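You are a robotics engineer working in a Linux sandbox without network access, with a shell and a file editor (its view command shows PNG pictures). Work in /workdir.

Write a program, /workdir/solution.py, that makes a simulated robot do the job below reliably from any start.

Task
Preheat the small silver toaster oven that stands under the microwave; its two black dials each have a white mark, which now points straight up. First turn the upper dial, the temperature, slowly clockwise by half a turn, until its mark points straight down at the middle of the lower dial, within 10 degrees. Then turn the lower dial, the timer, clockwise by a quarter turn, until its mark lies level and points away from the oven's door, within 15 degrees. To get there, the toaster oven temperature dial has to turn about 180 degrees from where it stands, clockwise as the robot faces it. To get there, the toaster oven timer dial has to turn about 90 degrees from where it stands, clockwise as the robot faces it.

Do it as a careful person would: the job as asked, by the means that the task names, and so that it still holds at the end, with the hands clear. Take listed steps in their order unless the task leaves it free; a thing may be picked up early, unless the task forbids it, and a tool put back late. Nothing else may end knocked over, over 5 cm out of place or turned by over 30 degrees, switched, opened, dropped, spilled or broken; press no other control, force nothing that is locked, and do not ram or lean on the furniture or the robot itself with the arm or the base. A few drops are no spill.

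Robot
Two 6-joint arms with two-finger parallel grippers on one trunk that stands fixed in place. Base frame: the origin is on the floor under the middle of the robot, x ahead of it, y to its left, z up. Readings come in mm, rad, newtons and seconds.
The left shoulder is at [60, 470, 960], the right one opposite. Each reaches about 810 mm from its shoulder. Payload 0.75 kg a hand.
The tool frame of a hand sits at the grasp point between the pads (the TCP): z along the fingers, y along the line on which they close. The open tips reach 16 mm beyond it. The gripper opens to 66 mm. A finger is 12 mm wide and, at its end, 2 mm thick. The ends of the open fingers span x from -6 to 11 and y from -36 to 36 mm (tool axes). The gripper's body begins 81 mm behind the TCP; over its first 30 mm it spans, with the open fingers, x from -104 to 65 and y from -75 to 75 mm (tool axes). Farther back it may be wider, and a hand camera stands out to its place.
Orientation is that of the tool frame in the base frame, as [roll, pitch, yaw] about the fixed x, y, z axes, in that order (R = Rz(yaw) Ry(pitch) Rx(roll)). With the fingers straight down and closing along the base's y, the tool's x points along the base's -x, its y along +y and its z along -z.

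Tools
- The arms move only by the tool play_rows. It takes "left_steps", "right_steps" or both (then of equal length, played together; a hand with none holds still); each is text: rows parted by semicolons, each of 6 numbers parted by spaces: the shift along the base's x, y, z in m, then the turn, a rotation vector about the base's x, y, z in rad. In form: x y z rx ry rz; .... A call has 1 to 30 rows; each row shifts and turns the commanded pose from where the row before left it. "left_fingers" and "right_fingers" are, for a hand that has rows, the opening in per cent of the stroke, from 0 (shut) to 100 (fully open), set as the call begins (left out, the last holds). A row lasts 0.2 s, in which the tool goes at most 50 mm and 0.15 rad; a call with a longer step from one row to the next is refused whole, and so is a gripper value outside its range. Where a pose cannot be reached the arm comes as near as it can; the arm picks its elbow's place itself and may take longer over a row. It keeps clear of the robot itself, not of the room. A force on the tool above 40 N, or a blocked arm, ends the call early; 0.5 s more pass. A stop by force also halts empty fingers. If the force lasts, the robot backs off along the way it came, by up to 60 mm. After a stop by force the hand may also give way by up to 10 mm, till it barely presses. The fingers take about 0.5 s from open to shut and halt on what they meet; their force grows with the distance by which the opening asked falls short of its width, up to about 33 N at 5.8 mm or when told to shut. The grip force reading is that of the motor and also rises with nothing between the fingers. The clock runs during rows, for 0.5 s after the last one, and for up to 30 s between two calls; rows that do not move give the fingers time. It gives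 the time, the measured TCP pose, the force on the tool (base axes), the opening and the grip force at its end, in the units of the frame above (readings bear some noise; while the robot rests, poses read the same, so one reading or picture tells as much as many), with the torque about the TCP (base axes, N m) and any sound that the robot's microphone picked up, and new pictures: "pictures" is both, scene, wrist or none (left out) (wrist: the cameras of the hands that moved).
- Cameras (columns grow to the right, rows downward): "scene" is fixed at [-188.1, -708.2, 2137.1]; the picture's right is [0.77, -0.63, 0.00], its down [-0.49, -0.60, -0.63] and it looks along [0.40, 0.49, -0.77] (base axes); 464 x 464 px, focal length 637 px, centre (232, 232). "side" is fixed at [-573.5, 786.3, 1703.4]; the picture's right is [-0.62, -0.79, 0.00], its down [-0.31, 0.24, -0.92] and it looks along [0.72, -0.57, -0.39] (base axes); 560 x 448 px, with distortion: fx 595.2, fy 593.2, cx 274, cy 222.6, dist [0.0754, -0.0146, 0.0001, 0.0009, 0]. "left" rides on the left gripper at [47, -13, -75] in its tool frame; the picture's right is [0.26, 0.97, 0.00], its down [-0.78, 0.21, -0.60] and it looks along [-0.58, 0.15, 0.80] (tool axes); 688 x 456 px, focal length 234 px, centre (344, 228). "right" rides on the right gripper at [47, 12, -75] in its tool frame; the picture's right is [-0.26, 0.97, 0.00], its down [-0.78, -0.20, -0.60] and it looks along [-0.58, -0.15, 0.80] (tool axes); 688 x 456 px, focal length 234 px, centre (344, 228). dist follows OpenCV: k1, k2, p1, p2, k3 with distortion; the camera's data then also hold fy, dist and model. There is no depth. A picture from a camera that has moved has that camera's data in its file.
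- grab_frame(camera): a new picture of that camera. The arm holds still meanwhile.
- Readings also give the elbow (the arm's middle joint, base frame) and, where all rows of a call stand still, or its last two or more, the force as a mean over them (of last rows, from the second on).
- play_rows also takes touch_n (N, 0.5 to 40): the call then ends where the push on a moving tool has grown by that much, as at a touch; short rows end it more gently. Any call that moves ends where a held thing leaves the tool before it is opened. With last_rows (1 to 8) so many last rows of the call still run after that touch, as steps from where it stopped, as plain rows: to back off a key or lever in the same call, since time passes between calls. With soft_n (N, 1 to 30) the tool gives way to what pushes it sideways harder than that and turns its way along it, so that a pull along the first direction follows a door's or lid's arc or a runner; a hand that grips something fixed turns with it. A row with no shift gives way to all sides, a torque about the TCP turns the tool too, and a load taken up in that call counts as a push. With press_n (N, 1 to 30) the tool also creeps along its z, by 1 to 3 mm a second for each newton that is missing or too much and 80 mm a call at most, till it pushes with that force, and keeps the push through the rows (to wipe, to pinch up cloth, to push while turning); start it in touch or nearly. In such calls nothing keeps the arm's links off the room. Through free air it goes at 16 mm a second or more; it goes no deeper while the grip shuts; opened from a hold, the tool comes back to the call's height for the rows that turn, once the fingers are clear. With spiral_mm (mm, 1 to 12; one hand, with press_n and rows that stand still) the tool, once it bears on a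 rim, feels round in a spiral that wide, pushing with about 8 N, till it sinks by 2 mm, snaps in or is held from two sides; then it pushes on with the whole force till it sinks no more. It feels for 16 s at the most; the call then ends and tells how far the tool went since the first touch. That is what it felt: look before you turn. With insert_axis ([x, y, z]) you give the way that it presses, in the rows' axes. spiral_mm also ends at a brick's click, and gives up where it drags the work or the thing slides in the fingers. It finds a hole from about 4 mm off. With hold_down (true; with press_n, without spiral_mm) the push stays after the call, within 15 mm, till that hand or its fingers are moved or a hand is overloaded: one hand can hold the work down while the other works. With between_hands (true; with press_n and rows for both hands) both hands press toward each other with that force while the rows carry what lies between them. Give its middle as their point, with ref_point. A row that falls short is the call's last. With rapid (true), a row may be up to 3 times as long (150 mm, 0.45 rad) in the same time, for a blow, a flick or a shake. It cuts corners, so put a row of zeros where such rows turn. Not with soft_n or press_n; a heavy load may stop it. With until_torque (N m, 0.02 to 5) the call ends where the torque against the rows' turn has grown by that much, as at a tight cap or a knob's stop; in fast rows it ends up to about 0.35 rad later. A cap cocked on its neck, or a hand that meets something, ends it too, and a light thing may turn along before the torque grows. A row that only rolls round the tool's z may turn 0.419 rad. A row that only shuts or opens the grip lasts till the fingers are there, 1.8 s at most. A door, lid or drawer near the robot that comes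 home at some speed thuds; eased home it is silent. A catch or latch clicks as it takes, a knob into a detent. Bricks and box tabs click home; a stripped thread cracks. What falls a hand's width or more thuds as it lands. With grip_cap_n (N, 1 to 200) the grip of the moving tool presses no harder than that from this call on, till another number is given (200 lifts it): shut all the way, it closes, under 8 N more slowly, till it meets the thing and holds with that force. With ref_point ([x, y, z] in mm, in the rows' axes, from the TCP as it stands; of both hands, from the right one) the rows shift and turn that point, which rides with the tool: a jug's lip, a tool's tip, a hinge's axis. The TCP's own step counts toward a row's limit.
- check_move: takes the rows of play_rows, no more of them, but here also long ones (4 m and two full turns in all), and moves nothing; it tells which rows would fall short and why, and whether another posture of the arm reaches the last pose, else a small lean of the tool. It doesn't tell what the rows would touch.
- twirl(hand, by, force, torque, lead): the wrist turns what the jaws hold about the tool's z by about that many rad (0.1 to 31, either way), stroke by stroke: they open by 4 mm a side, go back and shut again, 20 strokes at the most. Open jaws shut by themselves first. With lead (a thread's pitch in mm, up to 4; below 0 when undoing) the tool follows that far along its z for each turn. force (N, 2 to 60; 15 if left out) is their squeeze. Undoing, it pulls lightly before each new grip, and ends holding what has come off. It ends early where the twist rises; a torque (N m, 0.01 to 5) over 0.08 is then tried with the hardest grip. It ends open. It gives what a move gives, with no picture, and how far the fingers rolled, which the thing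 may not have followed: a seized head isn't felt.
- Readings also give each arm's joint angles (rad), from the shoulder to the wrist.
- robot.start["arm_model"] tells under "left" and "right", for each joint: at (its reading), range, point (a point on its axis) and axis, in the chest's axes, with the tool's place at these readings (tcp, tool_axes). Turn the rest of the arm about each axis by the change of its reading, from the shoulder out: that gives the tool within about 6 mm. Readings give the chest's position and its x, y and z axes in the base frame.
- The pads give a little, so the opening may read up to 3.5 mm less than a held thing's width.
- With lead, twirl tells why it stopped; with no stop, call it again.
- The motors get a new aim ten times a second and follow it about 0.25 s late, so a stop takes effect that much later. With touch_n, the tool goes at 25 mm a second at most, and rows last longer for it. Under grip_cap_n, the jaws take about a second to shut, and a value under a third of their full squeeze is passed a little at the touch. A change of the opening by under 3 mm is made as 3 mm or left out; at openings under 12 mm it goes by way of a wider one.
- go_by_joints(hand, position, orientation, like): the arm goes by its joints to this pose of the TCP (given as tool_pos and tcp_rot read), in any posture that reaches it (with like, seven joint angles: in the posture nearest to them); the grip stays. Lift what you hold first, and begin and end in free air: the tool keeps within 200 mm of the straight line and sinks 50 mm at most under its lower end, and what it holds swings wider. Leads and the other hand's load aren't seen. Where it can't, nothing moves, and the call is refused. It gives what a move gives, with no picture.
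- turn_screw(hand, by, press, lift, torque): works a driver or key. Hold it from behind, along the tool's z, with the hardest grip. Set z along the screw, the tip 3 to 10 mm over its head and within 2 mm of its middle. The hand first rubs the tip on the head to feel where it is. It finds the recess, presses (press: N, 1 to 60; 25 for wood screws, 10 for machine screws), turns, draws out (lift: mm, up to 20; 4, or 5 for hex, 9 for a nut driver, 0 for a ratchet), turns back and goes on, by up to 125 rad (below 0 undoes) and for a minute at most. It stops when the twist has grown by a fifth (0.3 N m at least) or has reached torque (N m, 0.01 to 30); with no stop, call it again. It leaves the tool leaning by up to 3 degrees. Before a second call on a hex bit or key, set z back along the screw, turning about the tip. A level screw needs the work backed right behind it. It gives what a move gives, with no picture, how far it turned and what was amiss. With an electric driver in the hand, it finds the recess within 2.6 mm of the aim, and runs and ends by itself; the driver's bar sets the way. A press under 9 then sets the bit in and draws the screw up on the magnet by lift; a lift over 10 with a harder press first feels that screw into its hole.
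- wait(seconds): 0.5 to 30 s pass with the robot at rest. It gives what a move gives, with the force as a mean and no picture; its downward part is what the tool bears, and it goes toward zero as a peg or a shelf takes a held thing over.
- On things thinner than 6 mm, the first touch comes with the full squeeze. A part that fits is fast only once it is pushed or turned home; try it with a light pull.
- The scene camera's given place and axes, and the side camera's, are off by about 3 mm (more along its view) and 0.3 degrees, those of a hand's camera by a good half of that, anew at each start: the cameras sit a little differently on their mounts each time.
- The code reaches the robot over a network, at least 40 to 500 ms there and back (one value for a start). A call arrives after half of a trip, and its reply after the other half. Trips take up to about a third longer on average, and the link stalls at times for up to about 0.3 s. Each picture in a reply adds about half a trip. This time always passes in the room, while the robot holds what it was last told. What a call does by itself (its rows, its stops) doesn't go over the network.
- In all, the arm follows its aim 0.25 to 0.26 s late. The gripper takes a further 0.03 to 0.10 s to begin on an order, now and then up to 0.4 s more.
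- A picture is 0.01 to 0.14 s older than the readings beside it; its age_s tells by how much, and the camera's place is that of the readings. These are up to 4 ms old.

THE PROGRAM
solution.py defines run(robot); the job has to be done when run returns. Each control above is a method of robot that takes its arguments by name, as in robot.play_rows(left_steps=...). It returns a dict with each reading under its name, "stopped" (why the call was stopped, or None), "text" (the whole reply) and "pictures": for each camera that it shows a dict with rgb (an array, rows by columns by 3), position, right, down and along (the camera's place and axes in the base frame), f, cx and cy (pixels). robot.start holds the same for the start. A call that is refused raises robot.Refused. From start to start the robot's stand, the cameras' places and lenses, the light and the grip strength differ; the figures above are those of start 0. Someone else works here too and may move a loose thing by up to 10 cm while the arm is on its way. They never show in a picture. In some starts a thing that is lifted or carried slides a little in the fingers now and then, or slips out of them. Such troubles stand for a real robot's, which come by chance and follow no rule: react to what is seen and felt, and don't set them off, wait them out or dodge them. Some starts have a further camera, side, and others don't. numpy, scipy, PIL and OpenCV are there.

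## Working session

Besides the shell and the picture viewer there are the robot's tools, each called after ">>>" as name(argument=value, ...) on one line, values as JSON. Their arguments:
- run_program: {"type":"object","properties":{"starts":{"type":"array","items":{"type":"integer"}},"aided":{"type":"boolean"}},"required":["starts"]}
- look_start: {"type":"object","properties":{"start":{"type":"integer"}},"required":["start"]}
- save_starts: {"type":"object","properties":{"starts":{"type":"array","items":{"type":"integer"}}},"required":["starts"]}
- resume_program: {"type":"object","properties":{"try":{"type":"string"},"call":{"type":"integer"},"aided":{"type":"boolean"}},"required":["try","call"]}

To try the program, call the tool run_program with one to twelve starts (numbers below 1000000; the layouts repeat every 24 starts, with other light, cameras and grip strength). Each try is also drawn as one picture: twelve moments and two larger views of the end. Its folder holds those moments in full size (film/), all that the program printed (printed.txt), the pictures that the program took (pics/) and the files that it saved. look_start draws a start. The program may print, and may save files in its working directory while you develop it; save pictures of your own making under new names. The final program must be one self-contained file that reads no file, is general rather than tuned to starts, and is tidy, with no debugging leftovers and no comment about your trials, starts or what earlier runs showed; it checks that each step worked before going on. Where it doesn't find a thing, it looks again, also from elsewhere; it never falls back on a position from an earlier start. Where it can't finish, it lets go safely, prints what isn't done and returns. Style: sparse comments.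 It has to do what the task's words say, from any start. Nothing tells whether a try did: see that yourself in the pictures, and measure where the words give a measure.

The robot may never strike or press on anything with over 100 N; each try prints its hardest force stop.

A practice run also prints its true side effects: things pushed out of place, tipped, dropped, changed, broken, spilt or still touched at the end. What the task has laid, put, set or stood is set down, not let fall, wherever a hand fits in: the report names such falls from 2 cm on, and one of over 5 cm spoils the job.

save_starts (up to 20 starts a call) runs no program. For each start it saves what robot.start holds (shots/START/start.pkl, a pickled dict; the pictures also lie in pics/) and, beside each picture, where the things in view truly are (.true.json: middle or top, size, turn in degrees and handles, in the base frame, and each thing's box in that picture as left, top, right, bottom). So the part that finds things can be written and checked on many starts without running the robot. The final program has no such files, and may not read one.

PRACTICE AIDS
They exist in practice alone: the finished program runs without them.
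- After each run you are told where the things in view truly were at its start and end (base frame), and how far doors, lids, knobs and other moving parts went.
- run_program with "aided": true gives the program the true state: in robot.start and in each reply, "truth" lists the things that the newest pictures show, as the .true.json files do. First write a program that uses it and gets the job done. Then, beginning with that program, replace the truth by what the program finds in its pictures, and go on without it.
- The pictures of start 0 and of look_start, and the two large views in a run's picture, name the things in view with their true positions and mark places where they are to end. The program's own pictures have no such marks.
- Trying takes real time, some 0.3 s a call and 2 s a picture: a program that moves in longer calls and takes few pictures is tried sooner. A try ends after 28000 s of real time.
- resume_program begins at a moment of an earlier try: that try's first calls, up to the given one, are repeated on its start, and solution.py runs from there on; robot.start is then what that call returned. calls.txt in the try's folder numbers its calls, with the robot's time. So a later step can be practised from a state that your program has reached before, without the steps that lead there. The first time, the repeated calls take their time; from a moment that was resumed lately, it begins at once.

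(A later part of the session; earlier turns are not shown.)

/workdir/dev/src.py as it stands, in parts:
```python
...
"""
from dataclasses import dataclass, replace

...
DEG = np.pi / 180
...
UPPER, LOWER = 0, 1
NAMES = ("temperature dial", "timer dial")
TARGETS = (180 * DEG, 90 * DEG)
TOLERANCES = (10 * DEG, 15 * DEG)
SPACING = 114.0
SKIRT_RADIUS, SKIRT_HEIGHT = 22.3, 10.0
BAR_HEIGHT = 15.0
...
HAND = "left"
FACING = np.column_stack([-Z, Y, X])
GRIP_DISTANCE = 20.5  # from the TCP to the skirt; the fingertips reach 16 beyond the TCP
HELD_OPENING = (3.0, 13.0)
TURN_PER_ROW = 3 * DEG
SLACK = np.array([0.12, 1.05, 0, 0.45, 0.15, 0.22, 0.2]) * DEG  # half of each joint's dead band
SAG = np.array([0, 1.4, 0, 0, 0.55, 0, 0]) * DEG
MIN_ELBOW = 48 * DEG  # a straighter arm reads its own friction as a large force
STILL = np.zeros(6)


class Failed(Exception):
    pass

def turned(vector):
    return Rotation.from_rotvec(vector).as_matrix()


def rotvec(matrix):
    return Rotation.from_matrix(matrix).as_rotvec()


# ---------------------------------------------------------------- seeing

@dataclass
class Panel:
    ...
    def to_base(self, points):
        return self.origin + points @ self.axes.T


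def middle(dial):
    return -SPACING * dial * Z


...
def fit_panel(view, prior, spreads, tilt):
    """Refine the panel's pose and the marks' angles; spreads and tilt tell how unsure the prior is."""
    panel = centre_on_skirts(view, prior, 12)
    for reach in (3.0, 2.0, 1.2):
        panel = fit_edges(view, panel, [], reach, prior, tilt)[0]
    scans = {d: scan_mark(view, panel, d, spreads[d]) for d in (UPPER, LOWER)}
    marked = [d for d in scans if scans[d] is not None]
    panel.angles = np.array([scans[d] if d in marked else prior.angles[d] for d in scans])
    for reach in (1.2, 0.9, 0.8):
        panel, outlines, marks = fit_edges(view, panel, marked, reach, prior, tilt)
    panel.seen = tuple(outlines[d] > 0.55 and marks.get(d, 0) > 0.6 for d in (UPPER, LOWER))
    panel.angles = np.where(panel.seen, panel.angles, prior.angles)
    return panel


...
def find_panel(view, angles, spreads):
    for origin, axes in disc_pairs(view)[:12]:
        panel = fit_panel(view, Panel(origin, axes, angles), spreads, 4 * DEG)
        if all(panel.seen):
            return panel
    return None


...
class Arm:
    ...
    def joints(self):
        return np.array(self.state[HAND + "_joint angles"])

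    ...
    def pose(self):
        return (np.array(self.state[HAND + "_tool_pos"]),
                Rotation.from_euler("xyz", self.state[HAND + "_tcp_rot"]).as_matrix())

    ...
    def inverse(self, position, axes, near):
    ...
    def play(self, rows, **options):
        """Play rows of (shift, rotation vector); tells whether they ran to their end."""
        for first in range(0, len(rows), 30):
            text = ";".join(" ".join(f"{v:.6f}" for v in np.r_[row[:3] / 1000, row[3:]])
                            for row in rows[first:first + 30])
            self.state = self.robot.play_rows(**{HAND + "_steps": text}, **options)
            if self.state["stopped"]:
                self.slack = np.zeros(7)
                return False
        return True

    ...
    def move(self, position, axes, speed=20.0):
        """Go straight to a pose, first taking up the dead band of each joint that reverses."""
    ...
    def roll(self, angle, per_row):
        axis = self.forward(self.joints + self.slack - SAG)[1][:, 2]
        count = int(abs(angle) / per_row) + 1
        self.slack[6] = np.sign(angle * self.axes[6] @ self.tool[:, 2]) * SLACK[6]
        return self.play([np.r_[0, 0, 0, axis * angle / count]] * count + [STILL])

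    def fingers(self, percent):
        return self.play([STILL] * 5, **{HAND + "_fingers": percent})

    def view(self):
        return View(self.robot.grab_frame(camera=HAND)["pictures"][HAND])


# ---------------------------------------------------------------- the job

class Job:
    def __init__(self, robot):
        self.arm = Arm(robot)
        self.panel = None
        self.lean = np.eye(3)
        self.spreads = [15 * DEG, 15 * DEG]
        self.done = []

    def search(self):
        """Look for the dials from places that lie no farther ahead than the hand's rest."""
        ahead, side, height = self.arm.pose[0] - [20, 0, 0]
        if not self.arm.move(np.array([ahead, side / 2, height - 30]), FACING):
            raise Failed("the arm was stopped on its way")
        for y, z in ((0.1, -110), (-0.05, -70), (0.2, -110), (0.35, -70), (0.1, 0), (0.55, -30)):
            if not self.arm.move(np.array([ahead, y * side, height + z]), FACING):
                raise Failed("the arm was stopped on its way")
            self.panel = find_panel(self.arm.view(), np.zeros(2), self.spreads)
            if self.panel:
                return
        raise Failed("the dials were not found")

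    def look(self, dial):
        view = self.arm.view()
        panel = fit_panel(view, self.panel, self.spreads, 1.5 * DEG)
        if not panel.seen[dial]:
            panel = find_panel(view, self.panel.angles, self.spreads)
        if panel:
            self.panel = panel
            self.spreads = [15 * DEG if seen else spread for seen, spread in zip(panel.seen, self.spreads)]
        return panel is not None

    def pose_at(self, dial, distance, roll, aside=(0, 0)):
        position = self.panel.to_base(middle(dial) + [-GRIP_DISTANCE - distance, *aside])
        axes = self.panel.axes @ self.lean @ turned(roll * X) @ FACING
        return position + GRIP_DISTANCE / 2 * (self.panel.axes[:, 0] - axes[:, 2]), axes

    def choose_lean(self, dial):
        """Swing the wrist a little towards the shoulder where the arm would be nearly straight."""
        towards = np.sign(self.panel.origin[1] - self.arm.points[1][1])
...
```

```bash
cd /workdir && cp dev/src.py dev/src_v1.py && python3 - <<'EOF'
s=open('dev/src.py').read()
head=s[:s.index('# ---------------------------------------------------------------- the job')]
head=head.replace('''MIN_ELBOW = 48 * DEG  # a straighter arm reads its own friction as a large force
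''','''MIN_ELBOW = 50 * DEG  # a straighter arm reads its own friction as a large force
MAX_LEAN = 8 * DEG
''')
head=head.replace('''GRIP_DISTANCE = 20.5  # from the TCP to the skirt; the fingertips reach 16 beyond the TCP
''','''GRIP_DISTANCE = 20.5  # from the TCP to the skirt; the fingertips reach 16 beyond the TCP
STAND_OFF = 70.0
''')
head=head.replace('''def rotvec(matrix):
    return Rotation.from_matrix(matrix).as_rotvec()
''','''def rotvec(matrix):
    return Rotation.from_matrix(matrix).as_rotvec()


def on_scale(angle):
    return (angle + 60 * DEG) % (2 * np.pi) - 60 * DEG
''')
head=head.replace("panel.angles = np.where(panel.seen, panel.angles, prior.angles)","panel.angles = np.where(panel.seen, on_scale(panel.angles), prior.angles)")
head=head.replace('''        for first in range(0, len(rows), 30):
            text = ";".join(" ".join(f"{v:.6f}" for v in np.r_[row[:3] / 1000, row[3:]])
                            for row in rows[first:first + 30])
''','''        for part in np.array_split(np.array(rows) * [1e-3, 1e-3, 1e-3, 1, 1, 1], (len(rows) + 29) // 30):
            text = ";".join(" ".join(f"{v:.6f}" for v in row) for row in part)
''')
head=head.replace('''    def fingers(self, percent):
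        return self.play([STILL] * 5, **{HAND + "_fingers": percent})
''','''    def fingers(self, percent):
        return self.play([STILL] * 5, **{HAND + "_fingers": percent})

    def release(self):
        for _ in range(3):
            if self.opening > FREE_OPENING:
                return
            self.fingers(100)
        raise Failed("the fingers do not open")
''')
head=head.replace('''HELD_OPENING = (3.0, 13.0)
''','''HELD_OPENING = (3.0, 13.0)
FREE_OPENING = 55.0
''')
head=head.replace('''TOLERANCES = (10 * DEG, 15 * DEG)
''','''TOLERANCES = (10 * DEG, 15 * DEG)
NARROW_SCAN = 15 * DEG
''')
job='''# ---------------------------------------------------------------- the job

class Job:
    def __init__(self, robot):
        self.arm = Arm(robot)
        self.rest = self.arm.pose[0]
        self.panel = None
        self.spreads = [NARROW_SCAN, NARROW_SCAN]
        self.lean = np.eye(3)
        self.min_elbow = MIN_ELBOW

    def search(self):
        """Look for the dials from places that lie no farther ahead than the hand's rest."""
        ahead, side, height = self.rest - 20 * X
        angles = self.panel.angles if self.panel else np.zeros(2)
        self.travel(np.array([ahead, side / 2, height - 30]), FACING)
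        for share, rise, dip in LOOKOUTS:
            self.travel(np.array([ahead, share * side, height + rise]), turned(dip * DEG * Y) @ FACING)
            panel = find_panel(self.arm.view(), angles, self.spreads)
            if panel:
                self.panel = panel
                return
        raise Failed("the dials were not found")

    def travel(self, position, axes):
        if not any(self.arm.move(position, axes) for _ in range(2)):
            raise Failed("the arm was stopped on its way")

    def look(self, dial):
        view = self.arm.view()
        panel = fit_panel(view, self.panel, self.spreads, 1.5 * DEG)
        if not panel.seen[dial]:
            panel = find_panel(view, self.panel.angles, self.spreads)
        if panel:
            self.panel = panel
            self.spreads = [NARROW_SCAN if seen else s for seen, s in zip(panel.seen, self.spreads)]
        return panel is not None

    def pose_at(self, dial, distance, aside=(0, 0)):
        position = self.panel.to_base(middle(dial) + [-GRIP_DISTANCE - distance, *aside])
        axes = self.panel.axes @ self.lean @ turned(self.panel.angles[dial] * X) @ FACING
        return position + GRIP_DISTANCE / 2 * (self.panel.axes[:, 0] - axes[:, 2]), axes

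    def offset(self, dial):
        """Where the grip on the bar lies from the hand: shift and turn, in the hand's axes."""
        position, axes = self.pose_at(dial, 0)
        here, facing = self.arm.pose
        return (position - here) @ facing, rotvec(facing.T @ axes)

    def roll_to(self, angle):
        """Large rolls are made on the spot, the way round that the wrist can go."""
        camera_side = self.arm.pose[1][:, 0]
        change = angle - on_scale(np.arctan2(camera_side[1], -camera_side[2]))
        if abs(change) > 30 * DEG and not self.arm.roll(change, 15 * DEG):
            raise Failed("the wrist was stopped")

    def survey(self, dial):
        """Stand off from a dial and read it, from other places if need be."""
        for lost in (False, True):
            if lost:
                self.roll_to(0)
                self.search()
            for farther, aside in ((0, (0, 0)), (40, (30, 0)), (40, (-30, 20))):
                self.roll_to(self.panel.angles[dial])
                if self.arm.move(*self.pose_at(dial, STAND_OFF + farther, aside)) and self.look(dial):
                    return
        raise Failed(f"the {NAMES[dial]} could not be read")

    def choose_lean(self, dial):
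        """Swing the wrist a little towards the shoulder where the arm would be nearly straight."""
        towards = np.sign(self.panel.origin[1] - self.arm.points[1][1])
        for angle in np.linspace(0, MAX_LEAN, 9):
            self.lean = turned(towards * angle * Z)
            with suppress(Failed):
                if self.arm.inverse(*self.pose_at(dial, 0), self.arm.joints)[3] > self.min_elbow:
                    return

    def reach(self, dial):
        """Bring the open fingers round the bar, looking after each step."""
        self.roll_to(self.panel.angles[dial])
        self.choose_lean(dial)
        for step in range(8):
            if not self.arm.move(*self.pose_at(dial, 0 if step else 30), speed=6 if step else 12):
                self.min_elbow += 4 * DEG
                return False
            if not self.look(dial):
                return False
            shift, turn = self.offset(dial)
            if np.abs(shift).max() < (1.5 if step < 5 else 3) and np.abs(turn).max() < 2.5 * DEG:
                return True
        return False

    def stroke(self, dial):
        """Grip the bar, turn it slowly to its target and let go."""
        angle = TARGETS[dial] - self.panel.angles[dial] + self.offset(dial)[1][2]
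        self.spreads[dial] = np.pi
        if self.arm.fingers(0) and HELD_OPENING[0] < self.arm.opening < HELD_OPENING[1]:
            before = self.arm.joints[6]
            self.arm.roll(angle, TURN_PER_ROW)
            self.panel.angles[dial] += np.sign(angle) * abs(self.arm.joints[6] - before)
        self.arm.release()

    def miss(self, dial):
        return abs(self.panel.angles[dial] - TARGETS[dial])

    def set_dial(self, dial):
        self.survey(dial)
        for _ in range(6):
            if self.reach(dial):
                self.stroke(dial)
            self.survey(dial)
            if self.miss(dial) < TOLERANCES[dial] / 2:
                return
        if self.miss(dial) > TOLERANCES[dial]:
            raise Failed(f"the {NAMES[dial]} would not go to its place")

    def withdraw(self):
        self.arm.release()
        here, facing = self.arm.pose
        self.arm.move(here - np.clip(here[0] - self.rest[0], 0, 100) * X, facing)


def run(robot):
    job = Job(robot)
    to_do = [UPPER, LOWER]
    try:
        job.search()
        while to_do:
            job.set_dial(to_do[0])
            to_do.pop(0)
    except (Failed, robot.Refused) as error:
        print(f"Stopped: {error}.")
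    try:
        job.withdraw()
    except (Failed, robot.Refused) as error:
        print(f"The hand may not be clear: {error}.")
    for dial in (UPPER, LOWER):
        if dial in to_do or job.miss(dial) > TOLERANCES[dial]:
            print(f"Not done: the {NAMES[dial]} is not set.")
        else:
            print(f"The {NAMES[dial]} stands at {job.panel.angles[dial] / DEG:.0f} degrees.")
'''
head=head.replace('from dataclasses import','from contextlib import suppress\nfrom dataclasses import')
head=head.replace('''STILL = np.zeros(6)
''','''STILL = np.zeros(6)

# Places to search from: share of the resting hand's y, height above it, downward tilt in degrees.
LOOKOUTS = ((0.1, -110, 5), (-0.05, -70, 12), (0.2, -110, 5), (0.35, -70, 12), (0.1, 0, 20), (0.55, -30, 10))
''')
open('dev/src.py','w').write(head+job)
EOF
cat > dev/hook.py <<'EOF'


_run = run
def run(robot):
    import pickle, traceback, time
    log = []
    class Spy:
        start = robot.start
        Refused = robot.Refused
        def __getattr__(self, name):
            f = getattr(robot, name)
            def call(**kw):
                o = f(**kw)
                log.append((name, kw, dict(o)))
                if name != "grab_frame":
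                    F = np.array(o["left_wrist_force"])
                    extra = [l for l in o["text"].splitlines() if not l.startswith(("left", "right", "chest", "time", "truth"))]
                    say(f"  [{len(log)}] t={o['time']} rows={kw.get('left_steps','').count(';')+1} p={o['left_tool_pos']} F={F} |{np.linalg.norm(F):.0f}| T={o['left_torque']} op={o['left_opening']} g={o['left_finger_force']} el={np.degrees(o['left_joint angles'][3]):.0f} {o['stopped'] or ''} {str(extra)[:200] if extra else ''}")
                elif "truth" in o:
                    say(f"      true {[t['now'] for t in o['truth'] if 'toaster' in t['name'] and 'dial' in t['name']]}")
                return o
            return call
    lines = []
    def say(s):
        lines.append(s)
    looks = []
    _look = Job.look
    def look(self, dial):
        prior, spreads = replace(self.panel, angles=self.panel.angles.copy()), list(self.spreads)
        ok = _look(self, dial)
        shift, turn = self.offset(dial)
        looks.append((len(log), dial, (prior.origin, prior.axes, prior.angles), spreads, ok, (self.panel.origin, self.panel.axes, self.panel.angles.copy(), self.panel.seen)))
        say(f"      look {dial} ok={ok} seen={[int(s) for s in self.panel.seen]} angles={(self.panel.angles / DEG).round(1)} off={shift.round(1)} {(turn / DEG).round(1)} lean={np.linalg.norm(rotvec(self.lean)) / DEG:.0f} jump={(self.panel.origin - prior.origin).round(1)}")
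        return ok
    Job.look = look
    try:
        _run(Spy())
    except Exception:
        print(traceback.format_exc())
    Job.look = _look
    open("trace.txt", "w").write("\n".join(lines) + "\n")
    pickle.dump((dict(robot.start), log, looks), open("log.pkl", "wb"))
    fmax = max(np.linalg.norm(o["left_wrist_force"]) for n, k, o in log if n != "grab_frame")
    print(f"calls {len(log)} fmax {fmax:.0f} stops {sum(bool(o['stopped']) for n, k, o in log)} failed looks {sum(not l[4] for l in looks)} grips {sum(k.get('left_fingers') == 0 for n, k, o in log)}")
EOF
cat dev/src.py dev/hook.py > solution.py; python3 -c "import solution"
```

```text
(no output)
```

>>> run_program(starts=[6,7,8,10], aided=true)

```text
start 6: the program ran to its end; ended at 87 s after 44 calls; force stops 0; side effects: none; picture: runs/006_start6/film.png
truly, at the start (base frame, mm): toaster oven temperature dial middle [473.0, 44.0, 1127.0], turned to 0.0 degrees (shut 0.0, open 270.0); toaster oven timer dial middle [473.0, 44.0, 1013.0], turned to 0.0 degrees (shut 0.0, open 270.0); copier ink door middle [276.0, 611.0, 1009.0], turned to 0.0 degrees (shut 0.0, open 105.0); ink cartridge middle [345.0, 610.0, 1003.0], turned -90.0 degrees; toaster oven door middle [487.0, 279.0, 1069.0], turned to -0.0 degrees (shut 0.0, open 88.0); copier middle [468.0, 790.0, 1019.0], turned -90.0 degrees; copier lid middle [484.0, 836.0, 1164.0], turned to -0.0 degrees (shut 0.0, open 43.0); microwave door middle [456.0, 291.0, 1506.0], turned to 0.0 degrees (shut 0.0, open 100.0)
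truly, at the end (base frame, mm): toaster oven temperature dial middle [473.0, 44.0, 1127.0], turned to 178.3 degrees (shut 0.0, open 270.0); toaster oven timer dial middle [473.0, 44.0, 1013.0], turned to 88.5 degrees (shut 0.0, open 270.0); toaster oven door middle [487.0, 279.0, 1069.0], turned to -0.0 degrees (shut 0.0, open 88.0); microwave stop button middle [440.0, 64.0, 1401.0], slid to -0.0 (shut 0.0, open 2.0); microwave start button middle [440.0, 20.0, 1401.0], slid to -0.0 (shut 0.0, open 2.0)
truly, parts that move: toaster oven temperature dial turns from 0 (shut) to 270 (open) degrees: 0 at the start, 0 to 178.3 on the way, 178.3 at the end; toaster oven timer dial turns from 0 (shut) to 270 (open) degrees: 0 at the start, 0 to 89.1 on the way, 88.5 at the end; copier ink door turns from 0 (shut) to 105 (open) degrees: 0 at the start, 0 to 0 on the way, 0 at the end; toaster oven door turns from 0 (shut) to 88 (open) degrees: -0 at the start, -0 to -0 on the way, -0 at the end; copier lid turns from 0 (shut) to 43 (open) degrees: -0 at the start, -0 to -0 on the way, -0 at the end; microwave door turns from 0 (shut) to 100 (open) degrees: 0 at the start, 0 to 0 on the way, 0 at the end; microwave stop button slides from 0 (shut) to 2 (open) mm: -0 at the start, -0 to -0 on the way, -0 at the end; microwave start button slides from 0 (shut) to 2 (open) mm: -0 at the start, -0 to -0 on the way, -0 at the end
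The temperature dial stands at 177 degrees.
The timer dial stands at 89 degrees.
calls 44 fmax 20 stops 0 failed looks 0 grips 2

start 7: the program ran to its end; ended at 79 s after 36 calls; force stops 0; side effects: none; picture: runs/006_start7/film.png
truly, at the start (base frame, mm): toaster oven temperature dial middle [573.0, -6.0, 1127.0], turned to 0.0 degrees (shut 0.0, open 270.0); toaster oven timer dial middle [573.0, -6.0, 1013.0], turned to 0.0 degrees (shut 0.0, open 270.0); copier ink door middle [376.0, 561.0, 1009.0], turned to 0.0 degrees (shut 0.0, open 105.0); copier scan key middle [380.0, 655.0, 1102.0], slid to -0.0 (shut 0.0, open 2.0); ink cartridge middle [445.0, 560.0, 1003.0], turned -90.0 degrees; copier copy key middle [380.0, 700.0, 1102.0], slid to -0.0 (shut 0.0, open 2.0); toaster oven door middle [587.0, 229.0, 1069.0], turned to -0.0 degrees (shut 0.0, open 88.0); copier paper drawer middle [517.0, 740.0, 933.0], slid to 0.0 (shut 0.0, open 280.0); copier middle [568.0, 740.0, 1019.0], turned -90.0 degrees; copier lid middle [584.0, 786.0, 1164.0], turned to -0.0 degrees (shut 0.0, open 43.0)
truly, at the end (base frame, mm): toaster oven temperature dial middle [573.0, -6.0, 1127.0], turned to 177.9 degrees (shut 0.0, open 270.0); toaster oven timer dial middle [573.0, -6.0, 1013.0], turned to 88.4 degrees (shut 0.0, open 270.0); toaster oven door middle [587.0, 229.0, 1069.0], turned to -0.0 degrees (shut 0.0, open 88.0); freezer door middle [407.0, 230.0, 710.0], turned to 0.0 degrees (shut 0.0, open 105.0); microwave stop button middle [540.0, 14.0, 1401.0], slid to -0.0 (shut 0.0, open 2.0); microwave start button middle [540.0, -30.0, 1401.0], slid to -0.0 (shut 0.0, open 2.0)
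truly, parts that move: toaster oven temperature dial turns from 0 (shut) to 270 (open) degrees: 0 at the start, 0 to 177.9 on the way, 177.9 at the end; toaster oven timer dial turns from 0 (shut) to 270 (open) degrees: 0 at the start, 0 to 89 on the way, 88.4 at the end; copier ink door turns from 0 (shut) to 105 (open) degrees: 0 at the start, 0 to 0 on the way, 0 at the end; copier scan key slides from 0 (shut) to 2 (open) mm: -0 at the start, -0 to -0 on the way, -0 at the end; copier copy key slides from 0 (shut) to 2 (open) mm: -0 at the start, -0 to -0 on the way, -0 at the end; toaster oven door turns from 0 (shut) to 88 (open) degrees: -0 at the start, -0 to -0 on the way, -0 at the end; copier paper drawer slides from 0 (shut) to 280 (open) mm: 0 at the start, 0 to 0 on the way, 0 at the end; copier lid turns from 0 (shut) to 43 (open) degrees: -0 at the start, -0 to -0 on the way, -0 at the end
The temperature dial stands at 176 degrees.
The timer dial stands at 88 degrees.
calls 36 fmax 27 stops 0 failed looks 0 grips 2

start 8: the program ran to its end; ended at 69 s after 30 calls; force stops 0; side effects: none; picture: runs/006_start8/film.png
truly, at the start (base frame, mm): toaster oven temperature dial middle [523.0, 44.0, 1127.0], turned to 0.0 degrees (shut 0.0, open 270.0); toaster oven timer dial middle [523.0, 44.0, 1013.0], turned to 0.0 degrees (shut 0.0, open 270.0); copier ink door middle [326.0, 611.0, 1009.0], turned to 0.0 degrees (shut 0.0, open 105.0); copier scan key middle [330.0, 705.0, 1102.0], slid to -0.0 (shut 0.0, open 2.0); copier stop key middle [319.0, 705.0, 1070.0], slid to -0.0 (shut 0.0, open 2.0); copier copy key middle [330.0, 750.0, 1102.0], slid to -0.0 (shut 0.0, open 2.0); copier clean key middle [319.0,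 750.0, 1070.0], slid to -0.0 (shut 0.0, open 2.0); toaster oven door middle [537.0, 279.0, 1069.0], turned to -0.0 degrees (shut 0.0, open 88.0); copier paper drawer middle [467.0, 790.0, 933.0], slid to 0.0 (shut 0.0, open 280.0); copier middle [518.0, 790.0, 1019.0], turned -90.0 degrees; copier lid middle [534.0, 836.0, 1164.0], turned to -0.0 degrees (shut 0.0, open 43.0); microwave door middle [506.0, 291.0, 1506.0], turned to 0.0 degrees (shut 0.0, open 100.0)
truly, at the end (base frame, mm): toaster oven temperature dial middle [523.0, 44.0, 1127.0], turned to 179.2 degrees (shut 0.0, open 270.0); toaster oven timer dial middle [523.0, 44.0, 1013.0], turned to 88.7 degrees (shut 0.0, open 270.0); toaster oven door middle [537.0, 279.0, 1069.0], turned to -0.0 degrees (shut 0.0, open 88.0); freezer door middle [357.0, 280.0, 710.0], turned to 0.0 degrees (shut 0.0, open 105.0); microwave stop button middle [490.0, 64.0, 1401.0], slid to -0.0 (shut 0.0, open 2.0); microwave start button middle [490.0, 20.0, 1401.0], slid to -0.0 (shut 0.0, open 2.0)
truly, parts that move: toaster oven temperature dial turns from 0 (shut) to 270 (open) degrees: 0 at the start, 0 to 179.2 on the way, 179.2 at the end; toaster oven timer dial turns from 0 (shut) to 270 (open) degrees: 0 at the start, 0 to 89.3 on the way, 88.7 at the end; copier ink door turns from 0 (shut) to 105 (open) degrees: 0 at the start, 0 to 0 on the way, 0 at the end; copier scan key slides from 0 (shut) to 2 (open) mm: -0 at the start, -0 to -0 on the way, -0 at the end; copier stop key slides from 0 (shut) to 2 (open) mm: -0 at the start, -0 to -0 on the way, -0 at the end; copier copy key slides from 0 (shut) to 2 (open) mm: -0 at the start, -0 to -0 on the way, -0 at the end; copier clean key slides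 from 0 (shut) to 2 (open) mm: -0 at the start, -0 to -0 on the way, -0 at the end; toaster oven door turns from 0 (shut) to 88 (open) degrees: -0 at the start, -0 to -0 on the way, -0 at the end
The temperature dial stands at 178 degrees.
The timer dial stands at 88 degrees.
calls 30 fmax 21 stops 0 failed looks 0 grips 2

start 10: the program ran to its end; ended at 82 s after 42 calls; force stops 0; side effects: none; picture: runs/006_start10/film.png
truly, at the start (base frame, mm): toaster oven temperature dial middle [573.0, -6.0, 1127.0], turned to 0.0 degrees (shut 0.0, open 270.0); toaster oven timer dial middle [573.0, -6.0, 1013.0], turned to 0.0 degrees (shut 0.0, open 270.0); copier ink door middle [376.0, 561.0, 1009.0], turned to 0.0 degrees (shut 0.0, open 105.0); copier stop key middle [369.0, 655.0, 1070.0], slid to -0.0 (shut 0.0, open 2.0); ink cartridge middle [445.0, 560.0, 1003.0], turned -90.0 degrees; copier clean key middle [369.0, 700.0, 1070.0], slid to -0.0 (shut 0.0, open 2.0); toaster oven door middle [587.0, 229.0, 1069.0], turned to -0.0 degrees (shut 0.0, open 88.0); copier paper drawer middle [517.0, 740.0, 933.0], slid to 0.0 (shut 0.0, open 280.0); copier middle [568.0, 740.0, 1019.0], turned -90.0 degrees; copier lid middle [584.0, 786.0, 1164.0], turned to -0.0 degrees (shut 0.0, open 43.0)
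truly, at the end (base frame, mm): toaster oven temperature dial middle [573.0, -6.0, 1127.0], turned to 180.2 degrees (shut 0.0, open 270.0); toaster oven timer dial middle [573.0, -6.0, 1013.0], turned to 89.4 degrees (shut 0.0, open 270.0); toaster oven door middle [587.0, 229.0, 1069.0], turned to -0.0 degrees (shut 0.0, open 88.0); freezer door middle [407.0, 230.0, 710.0], turned to 0.0 degrees (shut 0.0, open 105.0); microwave stop button middle [540.0, 14.0, 1401.0], slid to -0.0 (shut 0.0, open 2.0); microwave start button middle [540.0, -30.0, 1401.0], slid to -0.0 (shut 0.0, open 2.0)
truly, parts that move: toaster oven temperature dial turns from 0 (shut) to 270 (open) degrees: 0 at the start, 0 to 180.2 on the way, 180.2 at the end; toaster oven timer dial turns from 0 (shut) to 270 (open) degrees: 0 at the start, 0 to 90.1 on the way, 89.4 at the end; copier ink door turns from 0 (shut) to 105 (open) degrees: 0 at the start, 0 to 0 on the way, 0 at the end; copier stop key slides from 0 (shut) to 2 (open) mm: -0 at the start, -0 to -0 on the way, -0 at the end; copier clean key slides from 0 (shut) to 2 (open) mm: -0 at the start, -0 to -0 on the way, -0 at the end; toaster oven door turns from 0 (shut) to 88 (open) degrees: -0 at the start, -0 to -0 on the way, -0 at the end; copier paper drawer slides from 0 (shut) to 280 (open) mm: 0 at the start, 0 to 0 on the way, 0 at the end; copier lid turns from 0 (shut) to 43 (open) degrees: -0 at the start, -0 to -0 on the way, -0 at the end
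The temperature dial stands at 179 degrees.
The timer dial stands at 88 degrees.
calls 42 fmax 31 stops 0 failed looks 0 grips 2
```

```bash
cd /workdir && cat runs/006_start6/trace.txt | cut -c1-190; echo; cat runs/006_start10/trace.txt | cut -c1-190
```

```text
  [1] t=4.3 rows=18 p=[284.0, 236.3, 1125.4] F=[2.8 0.2 5.1] |6| T=[0.02, 0.34, -0.26] op=65.9 g=0.1 el=135  
  [2] t=8.0 rows=15 p=[279.9, 44.8, 1049.2] F=[ 1.1 14.   0.1] |14| T=[-0.04, 0.12, -0.4] op=65.9 g=0.0 el=98  
      true [0.0, 0.0]
  [4] t=12.9 rows=11 p=[362.5, 16.3, 1138.2] F=[-3.5 10.  -3.8] |11| T=[-0.11, 0.08, 0.42] op=65.9 g=0.1 el=85  
      true [0.0, 0.0]
      look 0 ok=True seen=[1, 0] angles=[ 2.  -0.2] off=[-2.3  9.9 73.4] [-0.8 -1.6  1.8] lean=0 jump=[ 5.   6.6 -6. ]
  [6] t=15.8 rows=8 p=[406.3, 25.7, 1147.4] F=[-6.6 14.  -3. ] |16| T=[-0.13, 0.09, 0.37] op=65.9 g=0.0 el=83  
      true [0.0, 0.0]
      look 0 ok=True seen=[1, 0] angles=[ 1.2 -0.2] off=[ 9.3 -1.9 29.6] [-0.5  0.6 -0.3] lean=0 jump=[ 0.4  1.1 -4.3]
  [8] t=19.0 rows=10 p=[435.2, 24.0, 1141.0] F=[-7.6 15.5 -2.2] |17| T=[-0.08, -0.06, 0.37] op=65.9 g=0.2 el=80  
      true [0.0, 0.0]
      look 0 ok=True seen=[1, 0] angles=[ 2.8 -0.2] off=[ 2.  -0.2  1.9] [0.5 0.3 1.6] lean=0 jump=[ 0.7  0.9 -1.9]
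  [10] t=21.3 rows=5 p=[438.0, 23.2, 1135.9] F=[-0.7  1.1  2.7] |3| T=[0.0, -0.14, 0.13] op=65.9 g=0.0 el=80  
      true [0.0, 0.0]
      look 0 ok=True seen=[1, 0] angles=[ 4.  -0.2] off=[-3.2  0.9 -0.6] [ 0.3 -0.5  0.8] lean=0 jump=[-0.1  0.2 -0. ]
  [12] t=23.5 rows=5 p=[437.5, 23.7, 1142.3] F=[  6.4 -18.4  -1.5] |20| T=[-0.15, -0.02, 0.39] op=65.9 g=0.0 el=81  
      true [0.0, 0.0]
      look 0 ok=True seen=[1, 0] angles=[ 1.3 -0.2] off=[ 4.3 -0.8 -1.8] [-0.5  0.7 -2.6] lean=0 jump=[-1.1 -0.6 -1.4]
  [14] t=25.8 rows=5 p=[436.7, 23.9, 1140.0] F=[-3.7 13.9 -1. ] |14| T=[0.1, -0.06, -0.26] op=65.9 g=0.1 el=80  
      true [0.0, 0.0]
      look 0 ok=True seen=[1, 0] angles=[ 2.5 -0.2] off=[ 1.  -0.3  0.1] [0.3 0.1 1.6] lean=0 jump=[0.8 0.3 1.2]
  [16] t=28.4 rows=5 p=[436.3, 22.2, 1139.0] F=[0.7 4.4 2.2] |5| T=[0.2, 0.37, -0.38] op=9.0 g=33.5 el=80  
  [17] t=33.4 rows=21 p=[436.5, 21.7, 1138.6] F=[1.  3.3 2.4] |4| T=[-0.02, 0.5, -0.37] op=9.0 g=33.1 el=80  
  [18] t=38.1 rows=20 p=[436.4, 21.4, 1138.1] F=[ 4.9 -8.4  5. ] |11| T=[-0.1, 0.42, 0.1] op=9.0 g=32.5 el=80  ['heard: click']
  [19] t=42.8 rows=20 p=[436.5, 21.6, 1137.6] F=[-0.8 -2.9  0.9] |3| T=[-0.1, -0.48, 0.21] op=9.0 g=33.3 el=81  ['heard: click']
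  [20] t=44.9 rows=5 p=[436.5, 21.3, 1135.3] F=[ 2.3 -5.9  2.8] |7| T=[-0.04, 0.02, 0.29] op=65.9 g=0.1 el=81  
  [21] t=47.2 rows=8 p=[366.3, 29.4, 1137.7] F=[  4.9 -17.4  -0.9] |18| T=[0.02, -0.02, -0.45] op=65.9 g=0.0 el=89  
      true [178.3, 0.0]
      look 0 ok=True seen=[1, 1] angles=[177.1   1.6] off=[ 0.7  6.3 70.1] [-0.8  0.7 -1.6] lean=0 jump=[-1.1 -4.9  4.7]
  [23] t=51.1 rows=13 p=[365.2, 30.8, 1137.5] F=[  2.2 -11.8  -2.9] |12| T=[0.05, -0.14, 0.34] op=65.9 g=0.1 el=90  
  [24] t=53.8 rows=10 p=[377.2, 24.7, 1022.1] F=[ 0.9 -2.4  5.3] |6| T=[0.03, 0.35, -0.18] op=65.9 g=0.1 el=96  
      true [178.3, 0.0]
      look 1 ok=True seen=[1, 1] angles=[1.797e+02 1.000e-01] off=[ 0.9 -3.8 58.3] [-0.3  1.1 -1.3] lean=0 jump=[-8.3 -4.  -4.3]
  [26] t=56.4 rows=7 p=[405.5, 18.3, 1026.7] F=[-5.6 13.7  2.9] |15| T=[-0.13, -0.14, 0.34] op=65.9 g=0.1 el=91  
      true [178.3, 0.0]
      look 1 ok=True seen=[1, 1] angles=[178.7  -0.3] off=[ 4.1  2.3 30.6] [ 0.1  0.3 -0.4] lean=0 jump=[ 1.3  1.9 -1.1]
  [28] t=59.7 rows=10 p=[435.3, 18.3, 1023.7] F=[-7.1 13.6  3.2] |16| T=[-0.06, -0.07, 0.37] op=65.9 g=0.0 el=88  
      true [178.3, 0.0]
      look 1 ok=True seen=[1, 1] angles=[176.9   1.4] off=[1.  2.4 1.9] [ 0.5 -0.2  2.2] lean=0 jump=[ 0.6  1.3 -1.9]
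  [30] t=62.0 rows=5 p=[438.5, 21.2, 1021.1] F=[  4.8 -12.9  -6.7] |15| T=[0.02, -0.25, 0.1] op=65.9 g=0.1 el=89  
      true [178.3, 0.0]
      look 1 ok=True seen=[1, 1] angles=[177.2   0.8] off=[-1.2 -1.  -2. ] [-0.2  0.  -1.1] lean=0 jump=[-0.6 -0.2 -0.8]
  [32] t=64.3 rows=5 p=[436.2, 19.7, 1025.0] F=[ 0.9  1.9 -6.4] |7| T=[0.13, 0.14, -0.4] op=65.9 g=0.1 el=88  
      true [178.3, 0.0]
      look 1 ok=True seen=[1, 1] angles=[177.4   1.2] off=[2.4 0.8 0.9] [ 0.1 -0.   0.9] lean=0 jump=[0.5 0.1 0.6]
  [34] t=66.8 rows=5 p=[435.8, 20.3, 1019.8] F=[-0.7  0.1  3.7] |4| T=[-0.04, 0.28, -0.11] op=65.9 g=0.1 el=89  
      true [178.3, 0.0]
      look 1 ok=True seen=[1, 1] angles=[178.9  -0.3] off=[-2.4  0.2  0.9] [-0.4 -0.2 -1.8] lean=0 jump=[-0.2 -0.1 -0.4]
  [36] t=69.1 rows=5 p=[437.6, 19.9, 1023.8] F=[-4.8 13.6  2.7] |15| T=[0.08, 0.04, -0.31] op=65.9 g=0.1 el=88  
      true [178.3, 0.0]
      look 1 ok=True seen=[1, 1] angles=[177.4   1. ] off=[ 1.3  0.5 -0.9] [0.3 0.  1.5] lean=0 jump=[0.  0.1 0.1]
  [38] t=71.8 rows=5 p=[437.6, 18.9, 1024.1] F=[-3.3 11.3  3.6] |12| T=[0.25, 0.31, -0.48] op=8.8 g=32.8 el=88  
  [39] t=75.8 rows=16 p=[437.1, 17.8, 1023.5] F=[ 1.7 -0.1  1.3] |2| T=[-0.21, -0.12, 0.06] op=9.0 g=33.0 el=88  
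  [40] t=79.7 rows=16 p=[437.2, 17.3, 1022.4] F=[-3.6  0.4  1.3] |4| T=[-0.17, 0.18, 0.32] op=9.0 g=33.5 el=88  
  [41] t=81.8 rows=5 p=[438.6, 18.5, 1022.3] F=[-1.4 -0.2  0.7] |2| T=[-0.07, -0.21, 0.26] op=65.9 g=0.1 el=88  
  [42] t=84.1 rows=8 p=[365.9, 25.0, 1018.1] F=[  4.1 -14.6  -5.6] |16| T=[0.07, 0.3, -0.31] op=65.9 g=0.0 el=96  
      true [178.3, 88.7]
      look 1 ok=True seen=[1, 1] angles=[177.1  88.5] off=[-4.6  5.1 70.2] [ 0.2 -1.1 -1.9] lean=0 jump=[-1.5 -5.   5.3]
  [44] t=86.9 rows=8 p=[300.3, 28.9, 1019.6] F=[  3.6 -15.1  -6.7] |17| T=[0.13, 0.18, -0.36] op=65.9 g=0.0 el=101  

  [1] t=4.3 rows=18 p=[284.1, 235.8, 1125.8] F=[ 2.6 -1.8  6.9] |8| T=[0.08, 0.29, -0.28] op=66.0 g=0.1 el=135  
  [2] t=8.0 rows=15 p=[280.7, 45.1, 1048.1] F=[ 0.8 16.1 -0.1] |16| T=[-0.02, -0.11, -0.12] op=66.0 g=0.1 el=98  
      true [0.0, 0.0]
  [4] t=13.4 rows=15 p=[485.6, 1.4, 1103.2] F=[-12.   21.4  -3.2] |25| T=[0.03, -0.2, 0.34] op=66.0 g=0.1 el=64  
      true [0.0, 0.0]
      look 0 ok=True seen=[1, 0] angles=[0.3 1.7] off=[-15.9  -5.2  64.8] [ 0.5 -0.3 -2.1] lean=0 jump=[-3.3 -4.7 13.5]
  [6] t=16.1 rows=8 p=[522.1, -4.1, 1115.0] F=[-13.9  22.5  -4.4] |27| T=[0.09, -0.16, 0.33] op=66.0 g=0.1 el=58  
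      true [0.0, 0.0]
      look 0 ok=True seen=[1, 0] angles=[0.6 1.7] off=[-5.   2.  28.7] [ 0.1 -0.7  0.1] lean=3 jump=[-0.1  0.1  3.3]
  [8] t=19.0 rows=9 p=[550.1, -3.6, 1119.1] F=[-16.9  24.3  -3.9] |30| T=[0.02, -0.12, 0.31] op=66.0 g=0.1 el=51  
      true [0.0, 0.0]
      look 0 ok=True seen=[1, 0] angles=[0.4 1.7] off=[-1.8 -0.   1.2] [ 0.3 -0.5 -0. ] lean=3 jump=[0.3 0.1 2.3]
  [10] t=20.9 rows=5 p=[550.9, -5.2, 1122.6] F=[-4.   5.4  2.3] |7| T=[-0.05, 0.09, 0.25] op=66.0 g=0.0 el=50  
      true [0.0, 0.0]
      look 0 ok=True seen=[1, 0] angles=[-0.7  1.7] off=[ 2.   1.  -0.3] [-0.4  0.4 -0.8] lean=3 jump=[-0.7 -0.5 -0.3]
  [12] t=23.0 rows=5 p=[551.5, -4.3, 1119.8] F=[-6.1 10.9 -0.7] |13| T=[0.11, -0.08, -0.34] op=66.0 g=0.1 el=51  
      true [0.0, 0.0]
      look 0 ok=True seen=[1, 0] angles=[-0.3  1.7] off=[-0.8  0.4 -0.6] [-0.1 -0.2  0.3] lean=3 jump=[0.4 0.4 0.1]
  [14] t=25.4 rows=5 p=[551.1, -4.6, 1120.2] F=[-9.5 11.9  0.2] |15| T=[0.02, -0.18, 0.4] op=9.2 g=33.1 el=51  
  [15] t=30.3 rows=21 p=[551.1, -4.9, 1119.6] F=[-11.6  19.4   0.9] |23| T=[0.01, -0.27, -0.36] op=9.0 g=33.2 el=50  
  [16] t=35.1 rows=21 p=[551.1, -4.9, 1119.4] F=[-3.4  9.1  1. ] |10| T=[-0.2, 0.63, -0.36] op=9.0 g=33.1 el=50  ['heard: click']
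  [17] t=39.7 rows=20 p=[551.2, -4.6, 1119.2] F=[-3.   8.4  1.8] |9| T=[-0.15, 0.3, -0.08] op=9.2 g=32.9 el=50  ['heard: click']
  [18] t=42.6 rows=5 p=[551.1, -4.7, 1119.2] F=[ 2.6 -4.2  0.5] |5| T=[-0.04, -0.02, -0.04] op=65.8 g=0.1 el=50  
  [19] t=44.9 rows=8 p=[480.8, -1.2, 1120.1] F=[ 13.1 -24.8   1.1] |28| T=[-0.04, 0.19, -0.37] op=65.8 g=0.1 el=67  
      true [180.2, 0.0]
      look 0 ok=True seen=[1, 1] angles=[178.9   1.6] off=[-3.8  1.2 70.3] [-1.1 -0.4 -1.9] lean=3 jump=[-0.4 -3.3 -7.3]
  [21] t=48.5 rows=13 p=[479.0, -0.6, 1123.1] F=[  7.4 -16.5  -0.8] |18| T=[0.1, -0.16, 0.32] op=65.8 g=0.0 el=66  
  [22] t=51.4 rows=11 p=[474.5, -8.3, 1004.5] F=[ 1.5 -4.9  5.7] |8| T=[-0.03, 0.3, -0.29] op=65.8 g=0.1 el=76  
      true [180.2, 0.0]
      look 1 ok=True seen=[1, 1] angles=[180.7   1.3] off=[ 2.4 15.5 75.2] [-2.5  0.5  0.2] lean=3 jump=[ 5.9  9.7 -1.1]
  [24] t=54.1 rows=8 p=[521.0, 0.9, 999.3] F=[-11.9  21.4   2.4] |25| T=[0.01, -0.01, -0.27] op=65.8 g=0.0 el=65  
      true [180.2, 0.0]
      look 1 ok=True seen=[1, 1] angles=[180.6   1. ] off=[-4.6 -2.  30.7] [ 0.3 -0.4 -0.9] lean=0 jump=[ 0.8 -0.1  3.5]
  [26] t=57.2 rows=10 p=[553.7, -2.2, 1001.0] F=[-15.4  23.2   1.9] |28| T=[0.06, -0.19, 0.3] op=65.8 g=0.1 el=56  
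      true [180.2, 0.0]
      look 1 ok=True seen=[1, 1] angles=[178.5   2. ] off=[-3.4  1.2 -2.2] [ 0.9 -0.5  1. ] lean=0 jump=[-0.8 -0.1  2.5]
  [28] t=59.2 rows=5 p=[552.2, -1.6, 998.7] F=[ 15.1 -26.4  -5.3] |31| T=[-0.02, 0.02, 0.37] op=65.8 g=0.0 el=58  
      true [180.2, 0.0]
      look 1 ok=True seen=[1, 1] angles=[178.9   1.8] off=[-5.7  0.9 -0.8] [-0.3 -0.3 -0.8] lean=0 jump=[ 0.2  0.2 -0.1]
  [30] t=61.2 rows=5 p=[551.9, 1.3, 1007.2] F=[  7.1 -11.2  -7.8] |15| T=[0.08, 0.07, -0.39] op=65.8 g=0.0 el=59  
      true [180.2, 0.0]
      look 1 ok=True seen=[1, 1] angles=[178.9   1.2] off=[ 2.5 -2.5 -0.3] [0.  0.2 0.1] lean=0 jump=[-0.3 -0.3  0.3]
  [32] t=63.3 rows=5 p=[549.9, -2.2, 1009.3] F=[-12.3  24.1   1.9] |27| T=[-0.01, 0.01, -0.35] op=65.8 g=0.0 el=58  
      true [180.2, 0.0]
      look 1 ok=True seen=[1, 1] angles=[179.5   0.9] off=[5.  0.6 1.7] [-0.1  0.2 -0.3] lean=0 jump=[ 0.  -0.5 -0.5]
  [34] t=65.4 rows=5 p=[552.0, -1.5, 1004.0] F=[-9.6 14.1  2.5] |17| T=[0.07, -0.2, 0.31] op=65.8 g=0.0 el=57  
      true [180.2, 0.0]
      look 1 ok=True seen=[1, 1] angles=[178.6   1.8] off=[-0.2  0.5 -0.1] [ 0.4 -0.1  1.4] lean=0 jump=[ 0.4  0.5 -0. ]
  [36] t=67.8 rows=5 p=[552.2, -2.0, 1003.6] F=[-11.5  17.4   1.8] |21| T=[-0.01, -0.14, -0.28] op=8.8 g=33.3 el=57  
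  [37] t=71.7 rows=16 p=[552.0, -2.2, 1003.4] F=[-2.7 -0.5  3.8] |5| T=[-0.17, 0.15, 0.15] op=8.8 g=32.6 el=58  
  [38] t=75.3 rows=15 p=[552.0, -2.2, 1003.1] F=[-7.3 10.1  2. ] |13| T=[-0.08, 0.12, -0.51] op=8.8 g=33.2 el=58  
  [39] t=77.3 rows=5 p=[552.3, -1.7, 1001.4] F=[-2.7  2.1  0.9] |4| T=[0.0, -0.21, 0.25] op=65.5 g=0.1 el=58  
  [40] t=79.6 rows=8 p=[482.2, -0.9, 1005.4] F=[ 11.7 -22.6  -5.6] |26| T=[-0.03, 0.28, -0.26] op=65.5 g=0.1 el=72  
      true [180.2, 89.7]
      look 1 ok=True seen=[1, 1] angles=[179.2  88.5] off=[-1.3 -2.6 69. ] [ 0.   0.  -2.3] lean=0 jump=[-0.5 -2.3 -4.6]
  [42] t=82.4 rows=9 p=[383.4, -0.5, 1009.7] F=[  7.  -21.5  -6.6] |24| T=[0.12, 0.07, -0.38] op=65.5 g=0.1 el=84  
```

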